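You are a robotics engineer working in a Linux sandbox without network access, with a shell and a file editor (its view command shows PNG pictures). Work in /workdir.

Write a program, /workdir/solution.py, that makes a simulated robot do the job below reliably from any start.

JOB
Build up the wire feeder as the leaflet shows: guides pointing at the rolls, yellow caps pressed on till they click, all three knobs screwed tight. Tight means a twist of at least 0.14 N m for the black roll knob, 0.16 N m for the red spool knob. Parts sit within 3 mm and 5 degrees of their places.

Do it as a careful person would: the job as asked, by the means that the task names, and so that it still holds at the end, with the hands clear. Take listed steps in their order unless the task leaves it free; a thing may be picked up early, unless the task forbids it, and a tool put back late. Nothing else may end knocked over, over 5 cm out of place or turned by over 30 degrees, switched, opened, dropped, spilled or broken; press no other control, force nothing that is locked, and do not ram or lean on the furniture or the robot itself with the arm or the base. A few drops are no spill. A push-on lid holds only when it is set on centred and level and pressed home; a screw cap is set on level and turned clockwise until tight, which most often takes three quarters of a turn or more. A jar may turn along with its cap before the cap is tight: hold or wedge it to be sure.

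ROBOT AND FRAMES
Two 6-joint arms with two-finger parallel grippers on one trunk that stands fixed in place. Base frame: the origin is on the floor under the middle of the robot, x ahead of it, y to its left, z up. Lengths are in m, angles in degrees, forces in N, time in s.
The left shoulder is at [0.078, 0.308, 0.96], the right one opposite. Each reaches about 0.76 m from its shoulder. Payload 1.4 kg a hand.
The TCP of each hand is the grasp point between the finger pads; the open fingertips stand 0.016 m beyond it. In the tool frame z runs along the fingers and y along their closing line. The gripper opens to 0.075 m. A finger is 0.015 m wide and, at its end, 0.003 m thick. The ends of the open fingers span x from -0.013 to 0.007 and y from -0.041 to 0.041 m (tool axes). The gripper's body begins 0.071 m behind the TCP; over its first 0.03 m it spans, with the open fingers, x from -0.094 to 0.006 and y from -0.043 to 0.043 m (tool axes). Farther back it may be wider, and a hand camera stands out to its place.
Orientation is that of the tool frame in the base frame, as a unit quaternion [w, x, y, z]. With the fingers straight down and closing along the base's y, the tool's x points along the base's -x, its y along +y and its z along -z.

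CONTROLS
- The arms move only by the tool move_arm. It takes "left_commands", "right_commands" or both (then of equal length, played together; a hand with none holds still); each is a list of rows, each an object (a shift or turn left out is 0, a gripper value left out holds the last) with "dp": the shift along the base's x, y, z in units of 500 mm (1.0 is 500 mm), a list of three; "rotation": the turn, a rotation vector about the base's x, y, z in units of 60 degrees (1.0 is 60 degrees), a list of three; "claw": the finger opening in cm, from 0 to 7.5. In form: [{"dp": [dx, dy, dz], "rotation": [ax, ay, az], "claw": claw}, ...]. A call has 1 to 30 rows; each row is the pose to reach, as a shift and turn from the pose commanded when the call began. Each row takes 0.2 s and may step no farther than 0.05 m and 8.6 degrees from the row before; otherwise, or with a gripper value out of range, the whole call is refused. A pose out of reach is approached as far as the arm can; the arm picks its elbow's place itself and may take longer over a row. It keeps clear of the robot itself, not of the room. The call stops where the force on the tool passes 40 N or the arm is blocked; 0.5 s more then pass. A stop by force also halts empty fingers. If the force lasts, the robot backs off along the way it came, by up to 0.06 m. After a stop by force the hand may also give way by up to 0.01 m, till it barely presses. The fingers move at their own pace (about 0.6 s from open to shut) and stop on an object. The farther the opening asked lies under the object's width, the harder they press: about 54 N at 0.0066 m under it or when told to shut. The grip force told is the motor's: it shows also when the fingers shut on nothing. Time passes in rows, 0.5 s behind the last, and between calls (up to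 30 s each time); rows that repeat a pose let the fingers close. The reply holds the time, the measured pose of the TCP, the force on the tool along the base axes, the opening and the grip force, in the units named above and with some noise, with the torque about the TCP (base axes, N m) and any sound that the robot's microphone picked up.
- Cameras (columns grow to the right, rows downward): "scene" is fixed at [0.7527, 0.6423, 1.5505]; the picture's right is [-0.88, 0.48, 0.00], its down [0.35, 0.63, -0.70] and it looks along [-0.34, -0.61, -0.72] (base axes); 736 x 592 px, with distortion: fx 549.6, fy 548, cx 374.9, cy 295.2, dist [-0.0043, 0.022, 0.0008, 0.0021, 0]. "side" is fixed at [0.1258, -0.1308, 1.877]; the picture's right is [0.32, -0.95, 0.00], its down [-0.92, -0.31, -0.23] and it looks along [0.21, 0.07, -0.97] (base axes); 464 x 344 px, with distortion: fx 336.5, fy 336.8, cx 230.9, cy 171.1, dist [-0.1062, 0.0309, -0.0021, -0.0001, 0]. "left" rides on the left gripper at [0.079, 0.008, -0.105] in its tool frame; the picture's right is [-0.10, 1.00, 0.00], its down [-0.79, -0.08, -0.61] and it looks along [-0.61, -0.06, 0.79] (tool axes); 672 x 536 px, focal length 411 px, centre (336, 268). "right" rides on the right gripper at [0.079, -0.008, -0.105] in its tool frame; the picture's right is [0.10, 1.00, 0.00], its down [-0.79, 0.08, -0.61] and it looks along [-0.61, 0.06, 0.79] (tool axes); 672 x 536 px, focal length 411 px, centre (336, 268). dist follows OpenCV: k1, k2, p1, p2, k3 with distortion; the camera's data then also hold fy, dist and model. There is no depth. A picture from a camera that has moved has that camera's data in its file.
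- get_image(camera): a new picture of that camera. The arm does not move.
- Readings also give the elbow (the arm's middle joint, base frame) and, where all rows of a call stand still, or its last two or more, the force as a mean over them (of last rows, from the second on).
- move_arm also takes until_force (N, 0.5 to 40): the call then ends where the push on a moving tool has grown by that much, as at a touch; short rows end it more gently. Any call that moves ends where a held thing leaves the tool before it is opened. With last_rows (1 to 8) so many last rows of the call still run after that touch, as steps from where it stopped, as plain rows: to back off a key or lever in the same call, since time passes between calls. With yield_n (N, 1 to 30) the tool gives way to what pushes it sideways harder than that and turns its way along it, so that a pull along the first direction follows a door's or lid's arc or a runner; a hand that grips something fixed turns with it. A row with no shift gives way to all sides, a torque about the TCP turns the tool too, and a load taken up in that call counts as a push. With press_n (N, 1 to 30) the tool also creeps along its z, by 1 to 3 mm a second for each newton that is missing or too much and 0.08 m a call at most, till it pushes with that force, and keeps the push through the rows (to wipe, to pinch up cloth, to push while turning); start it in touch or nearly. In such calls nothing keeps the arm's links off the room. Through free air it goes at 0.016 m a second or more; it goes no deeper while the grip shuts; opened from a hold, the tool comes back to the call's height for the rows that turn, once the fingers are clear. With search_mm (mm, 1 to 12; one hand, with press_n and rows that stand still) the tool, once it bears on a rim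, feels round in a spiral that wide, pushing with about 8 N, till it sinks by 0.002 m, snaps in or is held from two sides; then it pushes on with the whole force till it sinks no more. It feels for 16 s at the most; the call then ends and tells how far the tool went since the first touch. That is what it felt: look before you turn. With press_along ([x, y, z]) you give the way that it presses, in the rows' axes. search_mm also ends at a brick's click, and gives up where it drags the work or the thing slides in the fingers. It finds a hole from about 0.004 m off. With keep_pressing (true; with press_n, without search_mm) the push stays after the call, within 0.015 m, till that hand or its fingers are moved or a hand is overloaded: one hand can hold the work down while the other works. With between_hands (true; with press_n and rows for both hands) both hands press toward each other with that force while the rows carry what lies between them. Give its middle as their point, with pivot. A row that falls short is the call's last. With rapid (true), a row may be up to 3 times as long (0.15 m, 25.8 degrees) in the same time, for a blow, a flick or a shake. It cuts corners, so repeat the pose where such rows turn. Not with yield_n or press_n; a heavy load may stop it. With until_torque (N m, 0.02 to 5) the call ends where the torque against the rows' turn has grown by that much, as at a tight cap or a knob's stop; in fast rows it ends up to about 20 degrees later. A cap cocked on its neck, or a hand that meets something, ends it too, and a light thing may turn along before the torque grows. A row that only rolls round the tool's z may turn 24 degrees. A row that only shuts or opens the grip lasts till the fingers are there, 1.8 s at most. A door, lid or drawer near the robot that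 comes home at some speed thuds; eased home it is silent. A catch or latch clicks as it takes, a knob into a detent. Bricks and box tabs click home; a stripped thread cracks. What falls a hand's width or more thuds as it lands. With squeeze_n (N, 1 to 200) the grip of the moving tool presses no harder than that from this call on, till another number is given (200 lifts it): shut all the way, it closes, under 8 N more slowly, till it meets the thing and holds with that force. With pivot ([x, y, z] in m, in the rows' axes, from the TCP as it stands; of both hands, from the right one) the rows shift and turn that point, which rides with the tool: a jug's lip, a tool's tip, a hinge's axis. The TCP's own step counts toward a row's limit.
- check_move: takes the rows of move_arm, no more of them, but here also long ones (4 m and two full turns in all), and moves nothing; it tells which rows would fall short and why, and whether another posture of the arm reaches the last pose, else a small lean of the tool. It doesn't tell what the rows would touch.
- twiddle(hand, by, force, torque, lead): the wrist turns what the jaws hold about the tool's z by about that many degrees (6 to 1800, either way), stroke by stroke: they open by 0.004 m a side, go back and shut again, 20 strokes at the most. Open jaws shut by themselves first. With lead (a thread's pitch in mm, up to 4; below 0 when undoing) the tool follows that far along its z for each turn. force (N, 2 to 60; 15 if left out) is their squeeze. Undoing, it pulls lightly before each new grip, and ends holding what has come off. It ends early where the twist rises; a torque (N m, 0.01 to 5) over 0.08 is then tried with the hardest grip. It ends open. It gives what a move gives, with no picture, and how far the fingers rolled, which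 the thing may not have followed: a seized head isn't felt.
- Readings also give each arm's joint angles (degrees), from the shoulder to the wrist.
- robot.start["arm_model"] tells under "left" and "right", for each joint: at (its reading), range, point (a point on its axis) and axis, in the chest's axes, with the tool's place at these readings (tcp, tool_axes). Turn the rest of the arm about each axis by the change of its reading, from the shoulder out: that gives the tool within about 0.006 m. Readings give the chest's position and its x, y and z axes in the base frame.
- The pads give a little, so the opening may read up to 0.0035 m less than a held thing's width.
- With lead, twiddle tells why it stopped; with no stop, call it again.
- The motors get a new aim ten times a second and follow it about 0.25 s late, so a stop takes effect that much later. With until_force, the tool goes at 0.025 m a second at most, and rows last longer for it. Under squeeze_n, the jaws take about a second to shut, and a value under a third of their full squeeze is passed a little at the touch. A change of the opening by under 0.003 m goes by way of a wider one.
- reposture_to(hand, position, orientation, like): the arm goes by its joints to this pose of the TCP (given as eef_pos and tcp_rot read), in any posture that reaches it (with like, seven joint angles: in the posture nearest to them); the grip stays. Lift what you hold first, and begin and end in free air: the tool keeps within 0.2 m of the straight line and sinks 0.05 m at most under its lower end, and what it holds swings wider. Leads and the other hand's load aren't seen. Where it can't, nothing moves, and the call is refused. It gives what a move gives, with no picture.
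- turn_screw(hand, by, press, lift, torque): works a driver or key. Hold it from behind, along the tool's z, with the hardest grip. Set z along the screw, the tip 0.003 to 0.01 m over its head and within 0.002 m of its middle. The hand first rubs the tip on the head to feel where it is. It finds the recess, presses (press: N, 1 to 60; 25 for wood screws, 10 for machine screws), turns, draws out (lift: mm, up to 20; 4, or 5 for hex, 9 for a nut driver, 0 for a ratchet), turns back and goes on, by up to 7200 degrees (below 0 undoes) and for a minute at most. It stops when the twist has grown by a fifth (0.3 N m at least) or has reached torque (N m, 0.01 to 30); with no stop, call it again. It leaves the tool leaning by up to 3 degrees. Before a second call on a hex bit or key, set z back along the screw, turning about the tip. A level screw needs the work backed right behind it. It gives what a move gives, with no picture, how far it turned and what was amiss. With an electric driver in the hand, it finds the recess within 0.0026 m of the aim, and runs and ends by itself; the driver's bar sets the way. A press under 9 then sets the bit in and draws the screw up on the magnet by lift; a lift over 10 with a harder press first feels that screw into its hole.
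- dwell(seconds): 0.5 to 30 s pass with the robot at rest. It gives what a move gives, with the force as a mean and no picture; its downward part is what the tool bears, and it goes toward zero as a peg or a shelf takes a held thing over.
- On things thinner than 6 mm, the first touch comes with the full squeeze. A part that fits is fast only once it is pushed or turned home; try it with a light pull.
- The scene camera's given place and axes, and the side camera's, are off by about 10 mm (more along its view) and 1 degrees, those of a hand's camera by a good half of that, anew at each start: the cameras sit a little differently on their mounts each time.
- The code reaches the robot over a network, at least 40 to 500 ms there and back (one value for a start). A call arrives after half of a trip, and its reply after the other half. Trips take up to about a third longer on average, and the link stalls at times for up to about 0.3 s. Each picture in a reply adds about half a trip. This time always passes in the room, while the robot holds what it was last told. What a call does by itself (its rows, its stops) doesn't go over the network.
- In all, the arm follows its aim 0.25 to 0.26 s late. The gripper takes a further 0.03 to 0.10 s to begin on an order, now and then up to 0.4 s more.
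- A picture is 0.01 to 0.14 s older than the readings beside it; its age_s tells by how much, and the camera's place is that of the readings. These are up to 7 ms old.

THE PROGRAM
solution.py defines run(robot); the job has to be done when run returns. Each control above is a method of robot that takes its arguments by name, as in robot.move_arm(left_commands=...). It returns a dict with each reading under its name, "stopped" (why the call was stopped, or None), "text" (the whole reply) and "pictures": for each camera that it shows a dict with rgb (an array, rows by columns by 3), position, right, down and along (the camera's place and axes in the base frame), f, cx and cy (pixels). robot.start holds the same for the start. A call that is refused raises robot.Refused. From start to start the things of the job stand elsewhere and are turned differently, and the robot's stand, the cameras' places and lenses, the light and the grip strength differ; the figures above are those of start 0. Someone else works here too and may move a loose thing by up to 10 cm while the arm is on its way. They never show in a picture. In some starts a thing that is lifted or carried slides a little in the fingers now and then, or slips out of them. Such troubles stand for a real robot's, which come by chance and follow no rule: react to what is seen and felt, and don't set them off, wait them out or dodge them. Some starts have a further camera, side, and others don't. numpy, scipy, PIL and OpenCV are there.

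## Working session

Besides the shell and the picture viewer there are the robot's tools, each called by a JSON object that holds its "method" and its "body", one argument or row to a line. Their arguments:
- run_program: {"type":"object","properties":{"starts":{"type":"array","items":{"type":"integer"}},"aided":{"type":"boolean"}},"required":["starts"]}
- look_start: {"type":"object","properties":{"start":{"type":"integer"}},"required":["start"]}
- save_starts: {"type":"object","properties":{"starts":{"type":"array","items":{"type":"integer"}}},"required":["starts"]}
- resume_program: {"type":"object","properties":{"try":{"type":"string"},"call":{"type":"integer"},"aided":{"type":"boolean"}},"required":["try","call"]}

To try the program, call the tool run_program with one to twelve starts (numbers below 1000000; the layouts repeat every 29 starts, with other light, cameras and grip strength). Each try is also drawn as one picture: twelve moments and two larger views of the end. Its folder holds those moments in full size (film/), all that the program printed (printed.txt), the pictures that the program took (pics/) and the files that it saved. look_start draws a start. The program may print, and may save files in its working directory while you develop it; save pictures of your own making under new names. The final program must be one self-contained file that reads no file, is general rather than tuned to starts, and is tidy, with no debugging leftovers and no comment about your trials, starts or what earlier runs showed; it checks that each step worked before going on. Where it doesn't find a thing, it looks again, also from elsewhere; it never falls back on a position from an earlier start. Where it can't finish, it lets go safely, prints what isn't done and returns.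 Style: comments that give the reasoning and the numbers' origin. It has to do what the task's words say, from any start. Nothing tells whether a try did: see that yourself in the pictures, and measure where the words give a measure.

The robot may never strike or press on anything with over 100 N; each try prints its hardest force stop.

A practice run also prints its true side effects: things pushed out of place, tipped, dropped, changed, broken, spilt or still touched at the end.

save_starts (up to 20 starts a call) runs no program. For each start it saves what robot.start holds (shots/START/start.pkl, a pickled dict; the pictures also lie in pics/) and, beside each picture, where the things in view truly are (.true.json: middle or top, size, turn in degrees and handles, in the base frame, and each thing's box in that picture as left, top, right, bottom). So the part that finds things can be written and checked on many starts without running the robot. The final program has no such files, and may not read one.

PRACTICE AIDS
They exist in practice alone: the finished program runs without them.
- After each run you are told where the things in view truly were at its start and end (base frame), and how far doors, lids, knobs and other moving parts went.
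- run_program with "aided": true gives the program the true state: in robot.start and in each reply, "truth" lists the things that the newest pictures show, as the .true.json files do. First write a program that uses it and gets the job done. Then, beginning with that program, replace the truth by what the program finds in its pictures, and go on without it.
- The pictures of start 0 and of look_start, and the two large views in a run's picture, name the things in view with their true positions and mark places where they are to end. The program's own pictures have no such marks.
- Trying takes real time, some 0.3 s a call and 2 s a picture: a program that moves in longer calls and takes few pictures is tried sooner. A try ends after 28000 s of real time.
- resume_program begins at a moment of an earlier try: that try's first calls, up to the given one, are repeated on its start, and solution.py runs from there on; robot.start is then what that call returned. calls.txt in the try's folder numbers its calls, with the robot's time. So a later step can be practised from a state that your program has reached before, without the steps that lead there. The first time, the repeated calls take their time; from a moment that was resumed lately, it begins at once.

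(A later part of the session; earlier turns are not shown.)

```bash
                    return self.set_down(arm, move.goal)
        if arm.claw < arm.opening + MM and arm.tool[2, 3] < self.bench.table + 0.25:
            self.let_go(arm)

    def fit(self, seat):
        """Gets one part onto its seat, however many moves that takes. False if it can't."""
        ways_home = self.bench.ways_home(self.workers, seat)
        last_seen, placed, lost, setbacks = self.bench.seated(seat)[:3, 3], False, False, 0
        for moves in range(24 if ways_home else 0):
            for arm in self.arms:
                arm.correction = np.eye(4)
            try:
                if lost:
                    placed, lost = self.search(seat, last_seen), False
                if not placed:
                    move = self.bench.plan(self.workers, seat.kind, ways_home, max(setbacks, moves - 3) / 2)
                    if move is None:
                        raise Setback("the part is not found within reach")
                    last_seen = move.part.middle
                    placed = self.carry_out(move, seat)
                if placed:
                    if seat.kind in KNOBS:
                        self.screw_down(seat)
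                    trace("done", seat)
                    return True
            except Setback as setback:
                print(f"{seat.kind.name}: {setback}")
                for arm in self.workers:
                    if arm.load:
                        last_seen = np.r_[arm.part[:2, 3], self.bench.table]
                    self.back_off(arm, ways_home)
                lost, setbacks = True, setbacks + 1
                if setbacks > 7:
                    break
        return False

    def get_ready(self):
        """Finds the feeder, calibrates the arms on it and takes stock of the parts."""
        for arm in self.arms:
            arm.find_mount(Picture(self.robot.start["pictures"][arm.side]))
            arm.rest()
            self.park(arm)
        if not self.find_feeder():
            raise Setback("the feeder's plate is not found")
        for arm in self.arms:
            if self.calibrate(arm):
                self.workers.append(arm)
                for _, pic in self.survey(arm):
                    self.take_stock(pic)
        trace("stock", self.bench)

    def work(self):
        try:
            self.get_ready()
            # Each step builds on those before it, so the first one that fails ends the job.
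            for seat in itertools.takewhile(self.fit, SEATS):
                self.bench.fitted.append(seat)
        except Setback as setback:
            print(setback)
        for arm in self.arms:
            with contextlib.suppress(Setback):
                self.park(arm)
        missing = [seat.kind.name for seat in SEATS[len(self.bench.fitted):]]
        print("Not done: " + ", ".join(missing) if missing else "The wire feeder is built up.")


def run(robot):
    Job(robot).work()
''')
sub('p7_job.py','class Job:','''TURNING_GAP = 13 * MM       # how much wider than a knob the fingers open to go back round it
THREAD_TURNS = 6            # 7.5 mm of M8 thread on the studs, 9 mm of M10 on the spindle
TIGHT = 0.55                # N m as read: the job's 0.14 or 0.16, plus up to 0.3 of joint friction, plus margin


class Job:''','def take_stock(self, pic, lost=None):','def take_stock(self, pic, lost=None, expected=None):',
'''        hidden = pic.silhouette(pic.in_front)

        def gone''','''        if expected:
            pic.in_front = hand
            fit = match_part(pic, expected.kind, [inv(pic.T) @ expected.T], 8 * MM, spread(4, 2, 0.5, 10), True)
            tracked = Sighting(judge(pic, expected.kind, fit), expected.kind, pic.T @ fit.view, norm(fit.view[:3, 3]))
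            if not any(part.score > 0.5 and norm(part.middle - tracked.middle) < 0.01 for part in seen):
                trace("tracked", tracked.score, fit.score)
                seen.append(tracked)
            pic.in_front = hand + others + [plate]
        hidden = pic.silhouette(pic.in_front)

        def gone''','bench, eye = self.bench, pic.T[:3, 3]','bench = self.bench')
sub('p5_arm.py','''        self.sounds.append(''','''        self.torque = reply[self.side + "_torque"][2]       # about the vertical, against a clockwise turn
        self.sounds.append(''')
sub('/workdir/dev/harness.py',"""    if tag=='done':""","""    if tag=='turned': t=_true(a[0].kind,G['job'].bench.seated(a[0])[:3,3]);a[0]=t and f"z{(t['foot_top_z'][0]-.782)*1e3:.0f} y{t['yaw']:.0f} t{t['tilt']}"
    if tag=='done':""","""a=[f"\\n    {p.kind.name} {_f(p.T[:3,3]*1e3)} s{p.score:.2f} d{p.range:.2f} tilt{tilt_of(p.T)/DEG:.0f}" for p in sorted(a[0].loose,key=lambda p:p.kind.name)];a=[len(a)]+a""","""a=[len(a[0].loose)]+[(k.name,n) for k in KINDS if (n:=sum(p.kind is k for p in a[0].loose)-sum(s.kind is k for s in SEATS))]""")
E
python t.py && python build.py harness.py
cat > plantest.py <<'E'
from rl import *; from truth import things
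import time,sys
PL=pickle.load(open('PL.pkl','rb'));LF=pickle.load(open('LF.pkl','rb'));K={k.name:k for k in KINDS}
def setup(i,back=0):
    st=pickle.load(open(f'../shots/{i}/start.pkl','rb'));job=Job(type('R',(),dict(start=st)));b=job.bench;c=job.calibration;job.workers=job.arms
    Ts=[PL[i,c] for c in('scene','side') if (i,c) in PL];xy=np.mean([T[:2,3] for T in Ts],0)
    c.x[:4]=(*xy,.782,-np.pi/4) if i==10 else (*np.round(xy/.05)*.05,.782,-np.pi/2);c.x[4]=c.x[52]=-back;c.unpack();b.leaflet=LF[i]
    b.loose=[Sighting(1,K[t['name']],pose(rz((t['yaw']+180*('outlet' in t['name']))*DEG),t['centre'][:2]+[.74])@shift(y=.0115*('arm' in t['name'])),.3) for t in things(i) if t['name'] in K];b.table_top=[p.middle for p in b.loose]
    return job
if __name__=='__main__':
  for i in map(int,sys.argv[2:]):
    job=setup(i,float(sys.argv[1])*MM);b=job.bench;o=[];t=time.time()
    for seat in SEATS:
        s='';W=b.ways_home(job.arms,seat)
        for k in range(5):
            m=W and b.plan(job.arms,seat.kind,W,0)
            if not m:s+='NONE:'+seat.kind.name+'*'*(not W);break
            s+=f'{m.arm.side[0]}'+(f'{m.hold.pitch}' if m.way!=NEARER else f'RAKE{180-tilt_of(m.hold)/DEG:.0f}/{norm((m.goal-m.part.T)[:3,3])*1e3:.0f}/{(norm((apply(m.hold,FINGERTIP)-BASE[m.arm.side])[:2])-norm((m.part.middle-BASE[m.arm.side])[:2]))*1e3:.0f}');b.loose.remove(m.part)
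            if m.way==HOME:s+=f'({m.cost:.1f})'*int(m.cost>3.5);break
            s+='>';b.loose.append(Sighting(1,seat.kind,m.goal,.3))
        if seat.kind in KNOBS:
            try:a,r=job.turning_plan(seat);s+=f'[{a.side[0]}{r[0].pitch}:{7*len(r)-7}]'
            except Setback:s+='[NOTURN]'
        b.fitted.append(seat);o.append(s)
    print(i,*o,f'{time.time()-t:.0f}s',flush=True)
E
export OMP_NUM_THREADS=1; (python plantest.py 0 2 4 10 14 15 > o1.txt 2>&1 &  python plantest.py 0 17 20 22 27 28 > o2.txt 2>&1; wait); cat o1.txt o2.txt
```

```text
2 l0(3.6) l30 r0 r20 l20 r20 r30 l30 l25[l25:140] r20[r30:154] l30 l50>r30(4.1) l30 r30 l60>l20 r48>l25[l30:140] 46s
4 l25 l40 r0 r15 r25 r15 r25 l35(3.6) l30[r30:140] r35[r10:196] l35(5.1) r54>r25 l35 r25 l45(4.7) r48>l25[l30:126] 41s
10 l0 l5 l10 l35 l5 l10 l0 l50>l5 l0[l10:196] l50>l5[l10:196] l0 l30 l5 l20 l5 l54>l0[l10:196] 51s
14 l25 l40(4.1) r15 r15 r25 r15 l35 r30 r25[r30:140] l35[r10:196] l35>r35 r20>r25 l35 r25 l40(3.8) rRAKE61/80/22>r50(4.7)[l30:126] 53s
15 l5>l20 l30 r10 r15 r35 lRAKE37/30/17>l35(4.1) r15 l30 l20[r10:196] r20[r10:196] r25 l40>r10 l25 r20 l30 r40[l10:196] 50s
17 r10 r20 r5 r15 r35 rRAKE37/80/17>r25 r5 r35 r10[r10:196] l48>r10[r10:196] r0 l25>r10 r20 r25 l25 r30[l30:126] 48s
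20 l25 l40>r25 r0 r15 r30 l35 r25 l35(3.6) r25[r30:140] l35[r10:196] r0>r35 lRAKE49/70/35>lRAKE34/80/30>l30>r25 l35 r25 l25 r50(4.6)[l30:126] 51s
22 l10 l20 r10 r20 l15 l25 l15 r10 l15[l10:196] r15[r10:196] l20 l35(5.7) l20 r20 lRAKE55/80/-14>l60>l15 r10>l15[l10:196] 53s
27 r30 r20 r15 r15 r15 r10 r15 l50>r10 r15[r10:196] l10>r10[r10:196] r30>r25 l52>r15 r25 l35>r20 l60>l35 r50(6.0)[l45:112] 72s
28 l15 l25 r20>r25 l25 l15 r25 l20 r25 l20[l10:196] r25[l35:140] l25 l0>l35(3.8) l25 r35 l40(3.9) r40>l20[l25:154] 44s
```

```bash
cd /workdir; wc -l src/*.py; ls dev runs
```

```text
  146 src/p1_geometry.py
  107 src/p2_shapes.py
  149 src/p3_models.py
  288 src/p4_vision.py
  317 src/p5_arm.py
  226 src/p6_plan.py
  595 src/p7_job.py
 1828 total
dev:
LF.pkl
PL.pkl
X0.pkl
ba0.pkl
ba0.py
ba1.pkl
ba1.py
ba2.pkl
ba2.py
bias.py
build.py
dims.py
e1.py
e2.py
e3.py
e4.py
e_common.py
ed.py
edge0.py
fing.py
fing2.py
fr.py
geo.py
harness.py
k2.pkl
kfit.py
kfit2.py
kfit3.py
kin0.py
logs.py
mont.py
o1.txt
o2.txt
parts0.py
parts1.pkl
parts1.py
pk.py
plantest.py
plates.pkl
plot.py
rl.py
sol.py
src_v1
t.py
t2.py
truth.py
views.py
views15.pkl

runs:
003_start1
004_start0
005_start0
005_start29
006_start0
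007_start58
008_start58
009_start58
010_start58
011_start0
012_start0
013_start0
013_start1
013_start12
013_start4
014_start0
014_start29
014_start58
014_start87
015_start1
015_start11
015_start6
015_start9
016_start14
016_start17
016_start22
016_start9
```

```bash
cd /workdir/src; cat p1_geometry.py p2_shapes.py p3_models.py
```

```text
import contextlib
import itertools
from collections import namedtuple
from functools import cached_property, lru_cache

import cv2
import numpy as np
from scipy.spatial.transform import Rotation

MM = 0.001
DEG = np.pi / 180
SIDES = ("left", "right")


# ---------------------------------------------------------------- rigid motions

def rx(a):
    c, s = np.cos(a), np.sin(a)
    return np.array([[1, 0, 0], [0, c, -s], [0, s, c]])


def ry(a):
    c, s = np.cos(a), np.sin(a)
    return np.array([[c, 0, s], [0, 1, 0], [-s, 0, c]])


def rz(a):
    c, s = np.cos(a), np.sin(a)
    return np.array([[c, -s, 0], [s, c, 0], [0, 0, 1]])


def pose(R=np.eye(3), p=(0, 0, 0)):
    T = np.eye(4)
    T[:3, :3], T[:3, 3] = R, p
    return T


def shift(x=0.0, y=0.0, z=0.0):
    return pose(p=(x, y, z))


def spin(a):
    return pose(rz(a))


def inv(T):
    return pose(T[:3, :3].T, -T[:3, :3].T @ T[:3, 3])


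def apply(T, points):
    return np.asarray(points) @ T[:3, :3].T + T[:3, 3]


def rotvec(R):
    return Rotation.from_matrix(R).as_rotvec()


def twist(x):
    """Pose from six numbers: a shift and a rotation vector."""
    return pose(cv2.Rodrigues(np.array(x[3:], float))[0], x[:3])


def untwist(T):
    return np.r_[T[:3, 3], rotvec(T[:3, :3])]


def adjoint(T):
    """Carries a small twist from frame T into T's parent frame."""
    R = T[:3, :3]
    return np.block([[R, np.cross(T[:3, 3], R.T).T], [np.zeros((3, 3)), R]])


def norm(v):
    return np.linalg.norm(v, axis=-1)


def unit(v):
    return v / np.maximum(norm(v), 1e-12)[..., None]


def wrap(a, period=2 * np.pi):
    return (a + period / 2) % period - period / 2


def yaw_of(T):
    return np.arctan2(T[1, 0], T[0, 0])


def tilt_of(T):
    return np.arccos(np.clip(T[2, 2], -1, 1))


# ------------------------------------------------------------------- kinematics
# Lengths and axes are those of robot.start["arm_model"], whose third joint is
# locked. Joints here: swing, shoulder, elbow, wrist pitch, wrist yaw, roll.
# The limits are the model's ranges less 2 degrees.

BASE = {"left": np.array([0.06, 0.3, 0.96]), "right": np.array([0.06, -0.3, 0.96])}
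LINKS = np.array([[0.02, 0, 0], [0, 0, 0.264], [0.245, 0, 0.06],
                  [0, 0, -0.074], [0, 0, 0], [-0.044, 0, -0.1663]])
AXES = (2, 1, 1, 1, 0, 2)
LOWER = np.array([-140, -88, -88, -178, -88, -118]) * DEG
UPPER = np.array([140, 118, 85, -2, 88, 118]) * DEG
FINGERS_DOWN = np.diag([-1.0, 1, -1])


def leaning(heading, pitch):
    """The tool's orientation with the fingers swung out from straight down by `pitch` degrees."""
    return rz(heading) @ ry(-pitch * DEG) @ FINGERS_DOWN


def chain(side, q):
    """Tool pose, and a point on and the direction of each joint's axis."""
    R, p, points, axes = np.eye(3), BASE[side], [], []
    for angle, axis, link in zip(q, AXES, LINKS):
        points.append(p)
        axes.append(R[:, axis])
        R = R @ (rx, ry, rz)[axis](angle)
        p = p + R @ link
    return pose(R @ FINGERS_DOWN, p), np.array(points), np.array(axes)


def fk(side, q):
    return chain(side, q)[0]


def jacobian(side, q):
    T, points, axes = chain(side, q)
    return np.vstack([np.cross(axes, T[:3, 3] - points).T, axes.T])


def ik(side, T):
    """Elbow-up joints nearest to a tool pose, and how much reach is left to spare."""
    R = T[:3, :3] @ FINGERS_DOWN
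    wrist = T[:3, 3] - R @ LINKS[5] - BASE[side]
    swing = np.arctan2(wrist[1], wrist[0])
    M = rz(-swing) @ R
    pitch = np.arctan2(M[0, 2], M[2, 2])
    x, _, z = rz(-swing) @ wrist - ry(pitch) @ LINKS[3] - LINKS[0]
    d, a, b = np.hypot(x, z), norm(LINKS[1]), norm(LINKS[2])
    spare, d = a + b - d, np.clip(d, 0.05, a + b - 1e-6)
    shoulder = np.arctan2(x, z) - np.arccos((a * a + d * d - b * b) / (2 * a * d))
    elbow = (np.pi - np.arccos((a * a + b * b - d * d) / (2 * a * b))
             - np.arctan2(LINKS[2, 0], LINKS[2, 2]))
    return np.array([swing, shoulder, elbow, pitch - shoulder - elbow,
                     np.arcsin(-M[1, 2]), np.arctan2(M[1, 0], M[1, 1])]), spare


# ----------------------------------------------------------------------- shapes

def ring(r, z, x=0, y=0, n=32):
    """Polygon whose mean radius is r."""
    a = np.arange(n) * 2 * np.pi / n
    r *= 1 + (np.pi / n) ** 2 / 3
    return np.c_[x + r * np.cos(a), y + r * np.sin(a), np.full(n, z)]


def rect(x0, x1, y0, y1, z):
    return np.array([[x0, y0, z], [x1, y0, z], [x1, y1, z], [x0, y1, z]], float)


def toothed(n, root, tip, root_half, tip_half, z):
    tooth = np.array([[root, -root_half, z], [tip, -tip_half, z],
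                      [tip, tip_half, z], [root, root_half, z]])
    return np.vstack([tooth @ rz(k * 2 * np.pi / n).T for k in range(n)])


class Shape:
    """Convex solids (given in mm) with points sampled along their edges."""

    def __init__(self, spacing=1.0):
        self.spacing, self.rows, self.solids = spacing, [], []

    def _edge(self, a, b, normal1, normal2, sharp, owner, spacing=None):
        n = max(1, round(norm(b - a) / (spacing or self.spacing)))
        points = a + (np.arange(n)[:, None] + 0.5) / n * (b - a)
        rest = np.r_[unit(b - a), normal1, normal2, sharp, owner]
        self.rows.append(np.c_[points * MM, np.tile(rest, (n, 1))])

    def solid(self, low, high, edges=True, creases=True, foot=True):
        """Solid between two polygons. Without creases only its outline shows."""
        n, owner = len(low), len(self.solids)
        low2, high2 = np.roll(low, -1, 0), np.roll(high, -1, 0)
        walls = unit(np.cross(low2 - low + high2 - high, high - low))
        up = unit(np.cross(high[1] - high[0], high[2] - high[1]))
        normals, corners = np.vstack([walls, up, -up]), np.vstack([low, high]) * MM
        self.solids.append((normals, (corners @ normals.T).max(0), corners))
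        for i in range(n if edges else 0):
            self._edge(high[i], high2[i], walls[i], up, creases, owner)
            self._edge(low[i], high[i], walls[i], walls[i - 1], creases and n < 9, owner)
            if foot:
                self._edge(low[i], low2[i], walls[i], -up, creases, owner)
        return self

    def cylinder(self, r, z0, z1, x=0, y=0, n=32, **how):
        return self.solid(ring(r, z0, x, y, n), ring(r, z1, x, y, n), **how)

    def box(self, x0, x1, y0, y1, z0, z1, **how):
        return self.solid(rect(x0, x1, y0, y1, z0), rect(x0, x1, y0, y1, z1), **how)

    def nose(self, r0, r1, x0, x1, z):
        """A cone or cylinder that lies along x."""
        R = ry(np.sign(x1 - x0) * np.pi / 2)
        return self.solid(ring(r0, 0, n=16) @ R.T + (x0, 0, z), ring(r1, 0, n=16) @ R.T + (x1, 0, z))

    def line(self, points, normal=(0, 0, 1), spacing=None):
        """An edge on a face, seen from the side to which `normal` points."""
            self._edge(a, b, normal, normal, True, -1, spacing)
        return self

    def loop(self, points, **how):
        return self.line(np.vstack([points, points[:1]]), **how)

    def done(self):
        rows = np.vstack(self.rows)
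        self.points, self.along = rows[:, :3], rows[:, 3:6]
        self.normal1, self.normal2 = rows[:, 6:9], rows[:, 9:12]
        self.sharp, self.owner = rows[:, 12] > 0, rows[:, 13]
        self.corners = np.vstack([corners for _, _, corners in self.solids])
        return self

    def hides(self, eye, points, grow, owner=-1):
        """Which of the points lie behind one of the solids, grown by `grow`."""
        hidden = np.zeros(len(points), bool)
        distance, rays = norm(points - eye), unit(points - eye)
        for k, (normals, offsets, corners) in enumerate(self.solids):
            middle = corners.mean(0)
            radius = norm(corners - middle).max() + 2 * abs(grow)
            near = norm(middle - eye) ** 2 - (rays @ (middle - eye)) ** 2 < radius ** 2
            i = np.flatnonzero(near & ~hidden & (owner != k))
            if len(i):
                slope = rays[i] @ normals.T + 1e-12
                t = (offsets + grow - normals @ eye) / slope
                enter, leave = np.where(slope < 0, t, 0).max(1), np.where(slope > 0, t, 9).min(1)
                hidden[i] = enter < np.minimum(leave, distance[i] - 0.2 * MM)
        return hidden

    def visible(self, eye):
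        """Indices of the edge points that show from `eye`: outlines and creases."""
        sight = eye - self.points
        front1, front2 = (sight * self.normal1).sum(1) > 0, (sight * self.normal2).sum(1) > 0
        i = np.flatnonzero((front1 != front2) | (front1 & self.sharp))
        return i[~self.hides(eye, self.points[i], -0.05 * MM, self.owner[i])]

    def distance(self, points, limit=0.03):
        """Lower bound on each point's distance from the shape, up to `limit`; negative inside."""
        result = np.full(len(points), limit)
        for normals, offsets, corners in self.solids:
            near = ((points > corners.min(0) - limit) & (points < corners.max(0) + limit)).all(1)
            if near.any():
                result[near] = np.minimum(result[near], (points[near] @ normals.T - offsets).max(1))
        return result


# ------------------------------------------------------- the feeder and its parts
# Sizes are in mm, measured by fitting these shapes to close-up pictures.
# Plate frame: origin in the middle of its top, x along the wire from the spool
# to the outlet, y from the pinion towards the pressure arms.
# Part frames: origin at the foot of the part, on the axis on which it is fitted.

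DOWN = (0, 0, -1)
PLATE_HEIGHT = 42 * MM
SOCKETS = ((-23, -11.15), (55, -11.15), (133, -11.15))
SHAFT = (55, -44.5)
STUDS = ((19, -26.7), (91, -26.7))
ARM_SEATS = ((19, 22.3), (91, 22.3))
LONG_PINS = tuple((x - 20, y) for x, y in ARM_SEATS)
SPINDLE = (-108, 21.4)


def plate_shape():
    s = Shape(1.5).box(-170, 170, -80, 80, -42, -0.5, edges=False)
    s.box(-193, 193, -12, 12, -42, -35, edges=False)       # the two lugs that bolt it down
    s.loop(rect(-168, 168, -78, 78, 0), spacing=4)
    for x, y in itertools.product((-160, 160), (-70, 70)):
        s.loop(ring(3.3, 0.3, x, y, 16))
    for x, y in SOCKETS:
        s.box(x - 10.1, x + 10.1, y - 10.1, y + 10.1, 0, 7, creases=False)
    s.box(SHAFT[0] - 3.75, SHAFT[0] + 3.75, SHAFT[1] - 3.75, SHAFT[1] + 3.75, 0, 15.4)
    posts = [(19.8, 0, 3, *SPINDLE, 64), (7.9, 3, 46.5, *SPINDLE, 32), (4.7, 46.5, 60.3, *SPINDLE, 24)]
    for stud, (x, y) in zip(STUDS, ARM_SEATS):
        posts += [(3.9, 0, 30, *stud, 24), (3.9, 0, 33.3, x - 20, y, 24), (3.9, 0, 15.4, x + 20, y, 24)]
    for post in posts:
        s.cylinder(*post, creases=False)
    return s.done()


def leaflet_shape(lean=30.8 * DEG):
    """An A3 sheet that leans back on its stand; origin in the middle of its lower edge."""
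    y, z = 302.5 * np.sin(lean), 302.5 * np.cos(lean)
    s = Shape(6).solid(rect(-212, 212, 0, y + 2, 0), rect(-212, 212, y, y + 2, z), edges=False)
    outline = np.array([(-212, 0, 0), (212, 0, 0), (212, y, z), (-212, y, z)])
    return s.loop(outline, normal=(0, -np.cos(lean), np.sin(lean))).done()


def finger_shape(opening):
    """The two fingers in the tool frame, with the outline that the hand's camera sees."""
    outline = np.array([(6.7, 20.6, -43.2), (6.5, 7.6, -11.4), (6.3, 2.7, 16.4),
                        (5.4, 0.05, 16.4), (-6.8, -0.3, 13.9), (-44.3, 1.7, -28.2)])
    s, half = Shape(), opening / MM / 2
    for sign in (-1, 1):
        points = (outline + (0, half, 0)) * (1, sign, 1)
        s.line(points if half > 20 else points[:4], normal=(1, 0, 0))
        sections = [rect(back, 6.5, *sorted((sign * half, sign * (half + thick))), z)
                    for back, thick, z in ((-82, 30, -71), (-30, 7.6, -11.4), (-6, 2.7, 16.4))]
        for low, high in zip(sections, sections[1:]):
            s.solid(low, high, edges=False)
    return s.done()


def guide_shape(*back):
    return Shape().box(-6.8, 6.8, -6.8, 6.8, 0.1, 31.8).nose(4.3, 1.1, 7, 19, 14).nose(*back, 14).done()


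def arm_shape():
    s = Shape().box(-29, 29, -10, 10, 0, 24.4).box(-8, 8, -29.2, -10, 20.5, 24.4)
    s.cylinder(11, 9.1, 18.3, 0, -22).loop(ring(3.85, 24.8, 0, -22))
    return s.loop(ring(4.35, 24.4, -20, 0)).loop(ring(4.35, 24.4, 20, 0)).done()


def spool_shape():
    s = Shape(1.5).cylinder(50, 0, 3, n=96).cylinder(44, 3, 42, n=48).cylinder(50, 42, 45, n=96)
    s.loop(ring(28.85, 45, n=64)).loop(ring(11.2, 45)).loop(ring(8.25, 45))
    for k, y in itertools.product(range(3), (-1.2, 1.2)):
        s.line(np.array([(12, y, 45), (28, y, 45)]) @ rz(k * 120 * DEG).T, spacing=0.7)
    return s.done()


def gear_shape(teeth, hub, height, hole, detailed):
    """Module 1. Teeth would trap a rough guess, so the first fit uses a plain disc."""
    r = teeth / 2
    s = Shape().cylinder(r + 0.3, 0, 7.9, edges=not detailed, creases=False)
    s.cylinder(hub, 8, height).loop(hole + (0, 0, height), spacing=0.5).loop(hole, normal=DOWN, spacing=0.5)
    if detailed:
        s.loop(toothed(teeth, r - 1.15, r + 1, 1.05, 0.45, 8), spacing=2)
    return s.done()


def star_knob_shape():
    s = Shape().cylinder(17.8, 0, 3).cylinder(16, 3, 19.7, edges=False)
    s.loop(ring(5.3, 19.8), spacing=0.5).loop(ring(5.3, 0), normal=DOWN)
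    return s.loop(toothed(8, 14.1, 17.8, 3.7, 2, 19.8)).done()


class Kind:
    """A kind of part.

    colour and shade: its class of pixels, and for grey ones the range of its log brightness
    against the table's. period: the turn in degrees after which it looks the same (1: round).
    holds: (headings of the hand, width, lowest place for the fingertips, x, y).
    """

    def __init__(self, name, shape, colour, period, holds, shade=(-9, 9), detailed=None):
        self.name, self.shape, self.colour, self.period = name, shape, colour, period
        self.holds, self.shade, self.detailed = holds, shade, detailed
        self.height, self.radius = shape.corners[:, 2].max(), norm(shape.corners[:, :2]).max()
        self.middle = np.array([0, 0, self.height / 2])


TABLE, GREY, GREEN, YELLOW, RED, BLUE = range(6)
ANY = range(0, 360, 15)
GUIDE_HOLDS = [((0, 180), 14, 15, 0, 0), ((90, 270), 14, 22, 0, 0)]
PINION_SIZES = 36, 9.9, 20, rect(-4.3, 4.3, -4.3, 4.3, 0)
GEAR_SIZES = 44, 10.8, 19.1, ring(4.3, 0)

PLATE, LEAFLET = plate_shape(), leaflet_shape()
INLET = Kind("white inlet guide", guide_shape(5.4, 5.4, -7, -14), GREY, 360, GUIDE_HOLDS, (0, 9))
MIDDLE = Kind("green middle guide", guide_shape(4.3, 1.1, -7, -19), GREEN, 180, GUIDE_HOLDS)
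OUTLET = Kind("brass outlet guide", guide_shape(5.4, 5.4, -7, -14), YELLOW, 360, GUIDE_HOLDS)
PINION = Kind("brass pinion", gear_shape(*PINION_SIZES, False), YELLOW, 90, [(ANY, 20, 10, 0, 0)],
              detailed=gear_shape(*PINION_SIZES, True))
GEAR = Kind("grey drive gear", gear_shape(*GEAR_SIZES, False), GREY, 1, [(ANY, 22, 10, 0, 0)], (-0.8, 0.2),
            detailed=gear_shape(*GEAR_SIZES, True))
ROLL = Kind("steel feed roll", Shape().cylinder(15, 0, 12).loop(ring(11.3, 12)).done(), GREY, 1,
            [(ANY, 30, 2.5, 0, 0)], (-0.5, 9))
KNOB = Kind("black roll knob", Shape().cylinder(12.7, 0, 21.5).loop(ring(4.3, 0), normal=DOWN).done(), GREY, 1,
            [(ANY, 26, 7, 0, 0)], (-9, -0.6))
LEVER = Kind("red pressure arm", arm_shape(), RED, 360,
             [((90, 270), 58, 11, 0, 0), ((0, 180), 20, 13, -20, 0), ((0, 180), 20, 13, 20, 0)])
CAP = Kind("yellow pivot cap", Shape().cylinder(7.9, 0, 13.8).solid(ring(7.9, 13.8), ring(6.1, 16.5), foot=False)
           .loop(ring(4.3, 0), normal=DOWN).done(), YELLOW, 1, [(ANY, 16, 3.5, 0, 0)])
# The spool is wider than the jaws: one finger takes its rim, the other the tube in its middle.
SPOOL = Kind("blue wire spool", spool_shape(), BLUE, 120,
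             [((a + 90, a + 270), 61.2, 35, *(rz(a * DEG) @ (19.4, 0, 0))[:2]) for a in (0, 120, 240)])
STAR_KNOB = Kind("red spool knob", star_knob_shape(), RED, 45, [(ANY, 35, 7, 0, 0)])
KNOBS = KNOB, STAR_KNOB
HOLLOWS = {SPOOL: (-15,), STAR_KNOB: (4,), GEAR: (3,), ROLL: (0,)}      # where a fingertip dips in, beyond the axis
KINDS = INLET, MIDDLE, OUTLET, PINION, GEAR, ROLL, KNOB, LEVER, CAP, SPOOL, STAR_KNOB

# The leaflet's steps in their order. turn: the part's heading on the plate, which may differ by
# any multiple of `any_turn`. Heights: the part's foot when home, the mouth at which it must be
# lined up, and the top of whatever it has to pass on the way there.
Seat = namedtuple("Seat", "kind xy turn any_turn foot mouth top")
SEATS = [Seat(INLET, SOCKETS[0], 0, 360, 0, 7, 7), Seat(MIDDLE, SOCKETS[1], 0, 180, 0, 7, 7),
         Seat(OUTLET, SOCKETS[2], 180, 360, 0, 7, 7), Seat(PINION, SHAFT, 0, 90, 0, 16, 16),
         *(Seat(GEAR, xy, 0, 15, 0, 31, 31) for xy in STUDS),
         *(Seat(ROLL, xy, 0, 15, 8, 19.5, 31) for xy in STUDS),
         *(Seat(KNOB, xy, 0, 15, 20, 31, 31) for xy in STUDS),
         *(Seat(LEVER, xy, 0, 360, 0, 34, 34) for xy in ARM_SEATS),
         *(Seat(CAP, xy, 0, 15, 25.5, 34, 34) for xy in LONG_PINS),
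         Seat(SPOOL, SPINDLE, 0, 15, 3, 47, 60.3), Seat(STAR_KNOB, SPINDLE, 0, 15, 48, 60.3, 60.3)]
```

```bash
cd /workdir/src; cat p4_vision.py
```

```text
# ----------------------------------------------------------------------- vision
# `view` always is the pose of a shape in the frame of the camera.

class Picture:
    """An undistorted picture; T is the camera's pose in the base frame."""

    def __init__(self, data):
        self.rgb, self.f = np.ascontiguousarray(data["rgb"]), data["f"]
        # Pixel centres are at whole numbers here and at halves in the camera's data.
        self.centre = np.array([data["cx"], data["cy"]]) - 0.5
        self.size = np.array(self.rgb.shape[1::-1])
        if "dist" in data:
            given, square = (np.array([[self.f, 0, self.centre[0]], [0, fy, self.centre[1]], [0, 0, 1]])
                             for fy in (data["fy"], self.f))
            self.rgb = cv2.undistort(self.rgb, given, np.array(data["dist"]), None, square)
        axes = np.array([data["right"], data["down"], data["along"]]).T
        self.T = pose(Rotation.from_matrix(axes).as_matrix(), data["position"])
        self.smooth = cv2.GaussianBlur(self.rgb.astype(np.float32), (0, 0), 0.7)
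        self.gradient = [cv2.Scharr(self.smooth, -1, *order) / 32 for order in ((1, 0), (0, 1))]
        self.in_front = []      # (shape, view) of known things that may hide others
        self.maps = {}

    def pixels(self, points):
        return points[..., :2] / np.maximum(points[..., 2:], MM) * self.f + self.centre

    def inside(self, uv, border=3):
        return ((uv > border) & (uv < self.size - 1 - border)).all(-1)

    def rays(self, uv):
        xy = (np.asarray(uv) - self.centre) / self.f
        return np.concatenate([xy, np.ones_like(xy[..., :1])], -1)

    def on_level(self, uv, z):
        """Where the rays through these pixels meet the level plane at height z."""
        rays = self.rays(uv) @ self.T[:3, :3].T
        return self.T[:3, 3] + rays * (z - self.T[2, 3]) / np.minimum(rays[..., 2:], -0.01)

    def edges_across(self, uv, normals, reach):
        """Offsets and weights of the four clearest edges along each normal."""
        steps = np.arange(-reach, reach + 1.0)
        grid = (uv[:, None] + steps[:, None] * normals[:, None]).astype(np.float32)
        gx, gy = (cv2.remap(g, grid, None, cv2.INTER_CUBIC) for g in self.gradient)
        nx, ny = normals[:, 0, None, None], normals[:, 1, None, None]
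        across, along = norm(gx * nx + gy * ny), norm(gy * nx - gx * ny)
        a, b, c = across[:, :-2], across[:, 1:-1], across[:, 2:]
        # An edge counts only as far as it runs the way of the model's edge.
        strength = np.where((b > a) & (b >= c), np.maximum(b - 1.5 * along[:, 1:-1], 0), 0)
        offset = steps[1:-1] + 0.5 * (a - c) / np.minimum(a - 2 * b + c, -1e-6)
        best = np.argsort(-strength, 1)[:, :4]
        strength, offset = (np.take_along_axis(v, best, 1) for v in (strength, offset))
        # Three grey levels a pixel is just clear of the cameras' grain.
        weight = strength ** 2 / (strength ** 2 + 9) * np.sqrt(strength / (strength[:, :1] + 1e-6))
        return np.clip(offset, -reach, reach), weight

    def edge_maps(self, shrink):
        """For eight directions, how much each pixel stands out as an edge of that direction."""
        if shrink not in self.maps:
            small = cv2.resize(self.smooth, None, fx=1 / shrink, fy=1 / shrink, interpolation=cv2.INTER_AREA)
            gx, gy = (cv2.Scharr(small, -1, *order) / 32 for order in ((1, 0), (0, 1)))
            xx, xy, yy = (np.einsum("ijk,ijk->ij", *pair) for pair in ((gx, gx), (gx, gy), (gy, gy)))
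            turns = np.arange(8, dtype=np.float32) * np.float32(np.pi / 8)
            across = [np.sqrt(np.abs(c * c * xx + 2 * c * s * xy + s * s * yy))
                      for c, s in zip(np.cos(turns), np.sin(turns))]
            edges = [1 - 16 / (16 + np.maximum(across[k] - across[k - 4], 0) ** 2) for k in range(8)]
            self.maps[shrink] = np.array([cv2.GaussianBlur(e, (0, 0), 1.2) - cv2.blur(e, (17, 17)) / 2 for e in edges])
        return self.maps[shrink]

    @cached_property
    def colours(self):
        """The class of each pixel, by the log ratios red/green and blue/green, which shadows leave alone."""
        log = np.log(cv2.GaussianBlur(self.smooth, (0, 0), 0.8) + 8)
        tint = log[..., ::2] - log[..., 1:2]
        # The table is the commonest pale green. Whatever the colour cast, grey lies (0.15, 0.10) from it.
        counts, red, blue = np.histogram2d(*tint[::3, ::3].reshape(-1, 2).T, 16, [(-0.23, -0.07), (-0.24, -0.06)],
                                           weights=self.smooth[::3, ::3, 1].ravel() ** 2)
        i, j = np.unravel_index(cv2.blur(counts, (3, 3)).argmax(), counts.shape)
        tint = tint - (red[i:i + 2].mean(), blue[j:j + 2].mean())
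        colours = np.where(norm(tint) < 0.08, TABLE, GREY)
        tint = tint - (0.15, 0.10)
        hue, vivid = np.arctan2(tint[..., 1], tint[..., 0]), norm(tint) > 0.4
        for colour, angle in ((GREEN, -146), (YELLOW, -76), (RED, -8), (BLUE, 138)):
            colours[vivid & (np.abs(wrap(hue - angle * DEG)) < 34 * DEG)] = colour
        return colours

    def silhouette(self, things):
        """The pixels that these (shape, view) cover."""
        mask = np.zeros(self.size[::-1], np.uint8)
        for shape, view in things:
            for _, _, corners in shape.solids:
                points = apply(view, corners)
                if points[:, 2].min() > 0.005:
                    cv2.fillConvexPoly(mask, cv2.convexHull(np.round(self.pixels(points)).astype(np.int32)), 1)
        return mask


def edge_points(pic, shape, view):
    """Indices, pixels and normals of the shape's edge points that show in the picture."""
    i = shape.visible(inv(view)[:3, 3])
    points = apply(view, shape.points[i])
    i = i[(points[:, 2] > 0.03) & pic.inside(pic.pixels(points))]
    for other, other_view in pic.in_front:
        back = inv(other_view)
        i = i[~other.hides(back[:3, 3], apply(back @ view, shape.points[i]), 0.7 * MM)]
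    points = apply(view, shape.points[i])
    uv = pic.pixels(points)
    along = unit(pic.pixels(points + shape.along[i] @ view[:3, :3].T * 1e-4) - uv)
    return i, uv, np.c_[-along[:, 1], along[:, 0]]


class Fit:
    """Pulls a shape's edges onto those in the picture, from coarse to fine.

    `spread` is the uncertainty of the guess (shift and turn in the shape's frame),
    `blurs` the capture ranges in pixels. Gives view, its information matrix, and
    score: the share of the edge points that found an edge.
    """

    def __init__(self, pic, shape, guess, spread, blurs=(3, 1.5, 0.8)):
        self.view, self.information, self.score, self.count = guess, np.zeros((6, 6)), 0.0, 0
        prior = np.diag(1 / np.square(spread))
        for blur in blurs:
            i, uv, normals = edge_points(pic, shape, self.view)
            if len(i) < 12:
                return
            offsets, weights = pic.edges_across(uv, normals, int(2.5 * blur + 3))
            for _ in range(5):
                points = apply(self.view, shape.points[i])
                misses = offsets - ((pic.pixels(points) - uv) * normals).sum(1)[:, None]
                votes = weights * np.exp(-0.5 * (misses / blur) ** 2)
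                total = votes.sum(1)
                miss, found = (votes * misses).sum(1) / (total + 1e-9), total / (total + 0.25)
                pull = np.c_[normals, -(normals * points[:, :2]).sum(1) / points[:, 2]]
                pull = pull * pic.f / points[:, 2:] @ self.view[:3, :3]
                J = np.c_[pull, np.cross(shape.points[i], pull)]
                weighted = J.T * found / (1.5 * blur) ** 2
                step = np.linalg.solve(weighted @ J + prior,
                                       weighted @ miss - prior @ untwist(inv(guess) @ self.view))
                self.view = self.view @ twist(step)
        self.information, self.score, self.count = weighted @ J, found.mean() / 0.8, len(i)


def spread(across, up, tilt, turn):
    """Uncertainty of a pose, given in mm and degrees."""
    return np.array([across * MM, across * MM, up * MM, tilt * DEG, tilt * DEG, turn * DEG])


def slide(pic, shape, view, radius, normal):
    """Shifts a guess by up to `radius`, within the plane of that normal, to where its edges match best."""
    i, uv, normals = edge_points(pic, shape, view)
    if len(i) < 12:
        return 0.0, view
    middle = apply(view, shape.points[i].mean(0))
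    shrink = 2 if pic.f / middle[2] * MM > 1.8 else 1
    reach, every = int(radius * pic.f / middle[2] / shrink) + 1, len(i) // 150 + 1
    maps, steps = pic.edge_maps(shrink), np.arange(-reach, reach + 1)
    u, v = ((uv[::every] + 0.5) / shrink).astype(int).T[..., None, None]
    direction = np.round(np.arctan2(normals[::every, 1], normals[::every, 0]) * 8 / np.pi).astype(int) % 8
    match = maps[direction[:, None, None], np.clip(v + steps[:, None], 0, maps.shape[1] - 1),
                 np.clip(u + steps, 0, maps.shape[2] - 1)].mean(0)
    dv, du = np.unravel_index(match.argmax(), match.shape)
    ray = pic.rays(pic.pixels(middle) + shrink * steps[[du, dv]])
    return match.max(), shift(*(ray * (middle @ normal) / (ray @ normal) - middle)) @ view


def match_part(pic, kind, guesses, radius, doubt, on_table=False):
    """The best fit of a part within `radius` of any of the guessed views."""
    normal = pic.T[2, :3] if on_table else np.array([0, 0, 1])
    slid = sorted((slide(pic, kind.shape, view, radius, normal) for view in guesses), key=lambda s: -s[0])
    fits = []
    for _, view in slid:
        steps = [untwist(inv(fit.view) @ view) for fit in fits]
        if len(fits) < 5 and all(norm(s[:3]) > 2 * MM or norm(s[3:]) > doubt[3:].max() * 2 for s in steps):
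            fits.append(Fit(pic, kind.shape, view, doubt))
    fit = max(fits, key=lambda fit: judge(pic, kind, fit) if on_table else fit.score)
    if kind.detailed and pic.f / fit.view[2, 3] * MM > 1.6:
        fit = max((Fit(pic, kind.detailed, fit.view @ spin(turn * DEG), doubt, (1.5, 1.2, 1, 0.8))
                   for turn in (range(-12, 13, 2) if kind is PINION else range(-4, 5, 2))), key=lambda fit: fit.score)
    return fit


def set_on(kind, R, place):
    """The pose of a part so turned, with its middle over the place and its lowest point level with it."""
    return pose(R, place - np.r_[(R @ kind.middle)[:2], (kind.shape.corners @ R[2]).min()])


def resting(kind, place, tipped=False):
    """The poses in which a part can rest with its middle over this place."""
    if not tipped:
        turns = [rz(a * DEG) for a in range(0, kind.period, 15)]
    else:
        lying = [rx(np.pi / 2) @ rz(a * DEG) for a in range(0, kind.period, 90)]
        turns = [rz(a * DEG) @ R for R in lying for a in ANY]
        turns += [rz(a * DEG) @ rx(np.pi) for a in range(0, kind.period, 15) if kind is not ROLL]
    return [set_on(kind, R, place) for R in turns]


class Sighting:
    """A loose part: how well it matched, its kind and pose, and how far off the camera was."""

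    def __init__(self, score, kind, T, distance):
        self.score, self.kind, self.T, self.range = score, kind, T, distance
        self.middle = apply(T, kind.middle)


def judge(pic, kind, fit):
    """A fit's score, lessened as far as the part's colour fails to fill its outline and end there."""
    free = pic.silhouette(pic.in_front) == 0
    outline = pic.silhouette([(kind.shape, fit.view)])
    band = int(4 * MM * pic.f / max(fit.view[2, 3], 0.05)) + 2
    near, far = (cv2.dilate(outline, np.ones((2 * r + 1, 2 * r + 1))) for r in (2, band))
    inside, around, own = (outline > 0) & free, (far > near) & free, pic.colours == kind.colour
    table = around & (pic.colours == TABLE)
    if (own & inside).sum() < 20 or not around.any():
        return 0.0
    if table.any():
        shade = np.log((np.median(pic.smooth[own & inside]) + 8) / (np.median(pic.smooth[table]) + 8))
        if not kind.shade[0] < shade < kind.shade[1]:
            return 0.0
    filled = 0.5 if kind in (ROLL, SPOOL) else 0.8      # these show the table or wire too
    shown = fit.count / len((kind.shape.visible(inv(fit.view)[:3, 3])))
    return fit.score * min(1, own[inside].mean() / filled) * (1 - own[around].mean()) ** 2 * min(1, 0.5 + shown)


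def spot_parts(pic, kinds, z, within, tipped=False):
    """Parts of these kinds that rest at height z, at places for which `within` holds."""
    hidden = cv2.dilate(pic.silhouette(pic.in_front), np.ones((7, 7)))
    sightings = []
    for colour in {kind.colour for kind in kinds}:
        mask = ((pic.colours == colour) & (hidden == 0)).astype(np.uint8)
        mask = cv2.morphologyEx(mask, cv2.MORPH_OPEN, np.ones((2, 2)))
        outlines, nesting = cv2.findContours(mask, cv2.RETR_CCOMP, cv2.CHAIN_APPROX_SIMPLE)
        for n, outline in enumerate(outlines):
            blob = cv2.moments(cv2.convexHull(outline))
            if blob["m00"] < 60 or nesting[0, n, 3] >= 0:
                continue
            uv, rivals = np.array([blob["m10"], blob["m01"]]) / blob["m00"], []
            for kind in (kind for kind in kinds if kind.colour == colour):
                place = pic.on_level(uv, z + kind.middle[2]) - kind.middle
                views = [inv(pic.T) @ T for T in resting(kind, place, tipped)]
                area = cv2.contourArea(cv2.convexHull(np.float32(pic.pixels(apply(views[0], kind.shape.corners)))))
                if within(place) and 0.35 < blob["m00"] / area < 2:
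                    fit = match_part(pic, kind, views, 4 * MM + kind.radius / 3, spread(4, 2, 0.5, 10), True)
                    rivals.append(Sighting(judge(pic, kind, fit), kind, pic.T @ fit.view, norm(fit.view[:3, 3])))
            sightings += sorted(rivals, key=lambda s: s.score)[-1:]
    return sightings


def find_plate(pic, z):
    """Finds the plate by its three black sockets in a row and the black spool seat.

    z, the height of its top, need only be roughly right: the scale is fitted too.
    """
    log, grey = np.log(pic.smooth.mean(2) + 10), (pic.colours == GREY).astype(np.float32)
    size = int(0.045 * pic.f / (pic.T[2, 3] - z)) | 1
    darkness = cv2.GaussianBlur(cv2.morphologyEx(log, cv2.MORPH_BLACKHAT, np.ones((size, size))), (0, 0), size / 10)
    darkness *= cv2.blur(grey, (size, size)) ** 2
    peaks = (darkness == cv2.dilate(darkness, np.ones((size // 2, size // 2)))) & (darkness > 0.2)
    spots = pic.on_level(np.argwhere(peaks)[:, ::-1], z)
    dark = np.array([(*xy, 4) for xy in (*SOCKETS, SPINDLE)]) * MM
    bare = np.array([(x, y, 0) for x in (-145, -60, -35, 125, 150) for y in (-50, 55)]) * MM
    beside = np.array([(x, y, -42) for x in (-120, 0, 120) for y in (-115, 115)] + [(-215, 40, -42), (215, 40, -42)]) * MM
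    evidence = ((dark, 2 * np.minimum(darkness, 0.5)), (bare, grey - 2 * darkness), (beside, pic.colours == TABLE))
    guesses = []
    for (a, b), (i, j) in itertools.product(itertools.permutations(spots[norm(spots[:, :2]) < 0.9], 2),
                                            ((0, 1), (0, 2), (1, 2))):
        scale = norm(dark[j] - dark[i]) / norm(b - a)
        if 0.8 < scale < 1.25:
            socket = pic.T[:3, 3] + scale * (a - pic.T[:3, 3])
            view = inv(pic.T) @ pose(rz(np.arctan2(*(b - a)[1::-1])), socket) @ shift(*-dark[i])
            total = 0
            for points, image in evidence:
                u, v = np.clip(np.round(pic.pixels(apply(view, points))), 0, pic.size - 1).astype(int).T
                total += image[v, u].mean()
            guesses.append((total, view))
    guesses.sort(key=lambda guess: -guess[0])
    fits = [Fit(pic, PLATE, view, spread(15, 20, 3, 3), (8, 6, 4, 3, 2, 1.2, 0.8)) for _, view in guesses[:5]]
    return max(fits, key=lambda fit: fit.score, default=None)


def find_leaflet(pic, plate):
    """Fits the outline of the leaflet, which stands on the table somewhere behind the plate."""
    views = [inv(pic.T) @ plate @ shift(x, 0.17, -PLATE_HEIGHT) @ spin(turn * DEG)
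             for x in (-0.1, 0, 0.1) for turn in range(-30, 31, 2)]
    slid = sorted((slide(pic, LEAFLET, view, 0.07, pic.T[2, :3]) for view in views), key=lambda s: -s[0])
    return max((Fit(pic, LEAFLET, view, spread(10, 1, 0.3, 2)) for _, view in slid[:8]),
               key=lambda fit: fit.score * np.sqrt(fit.count))
```

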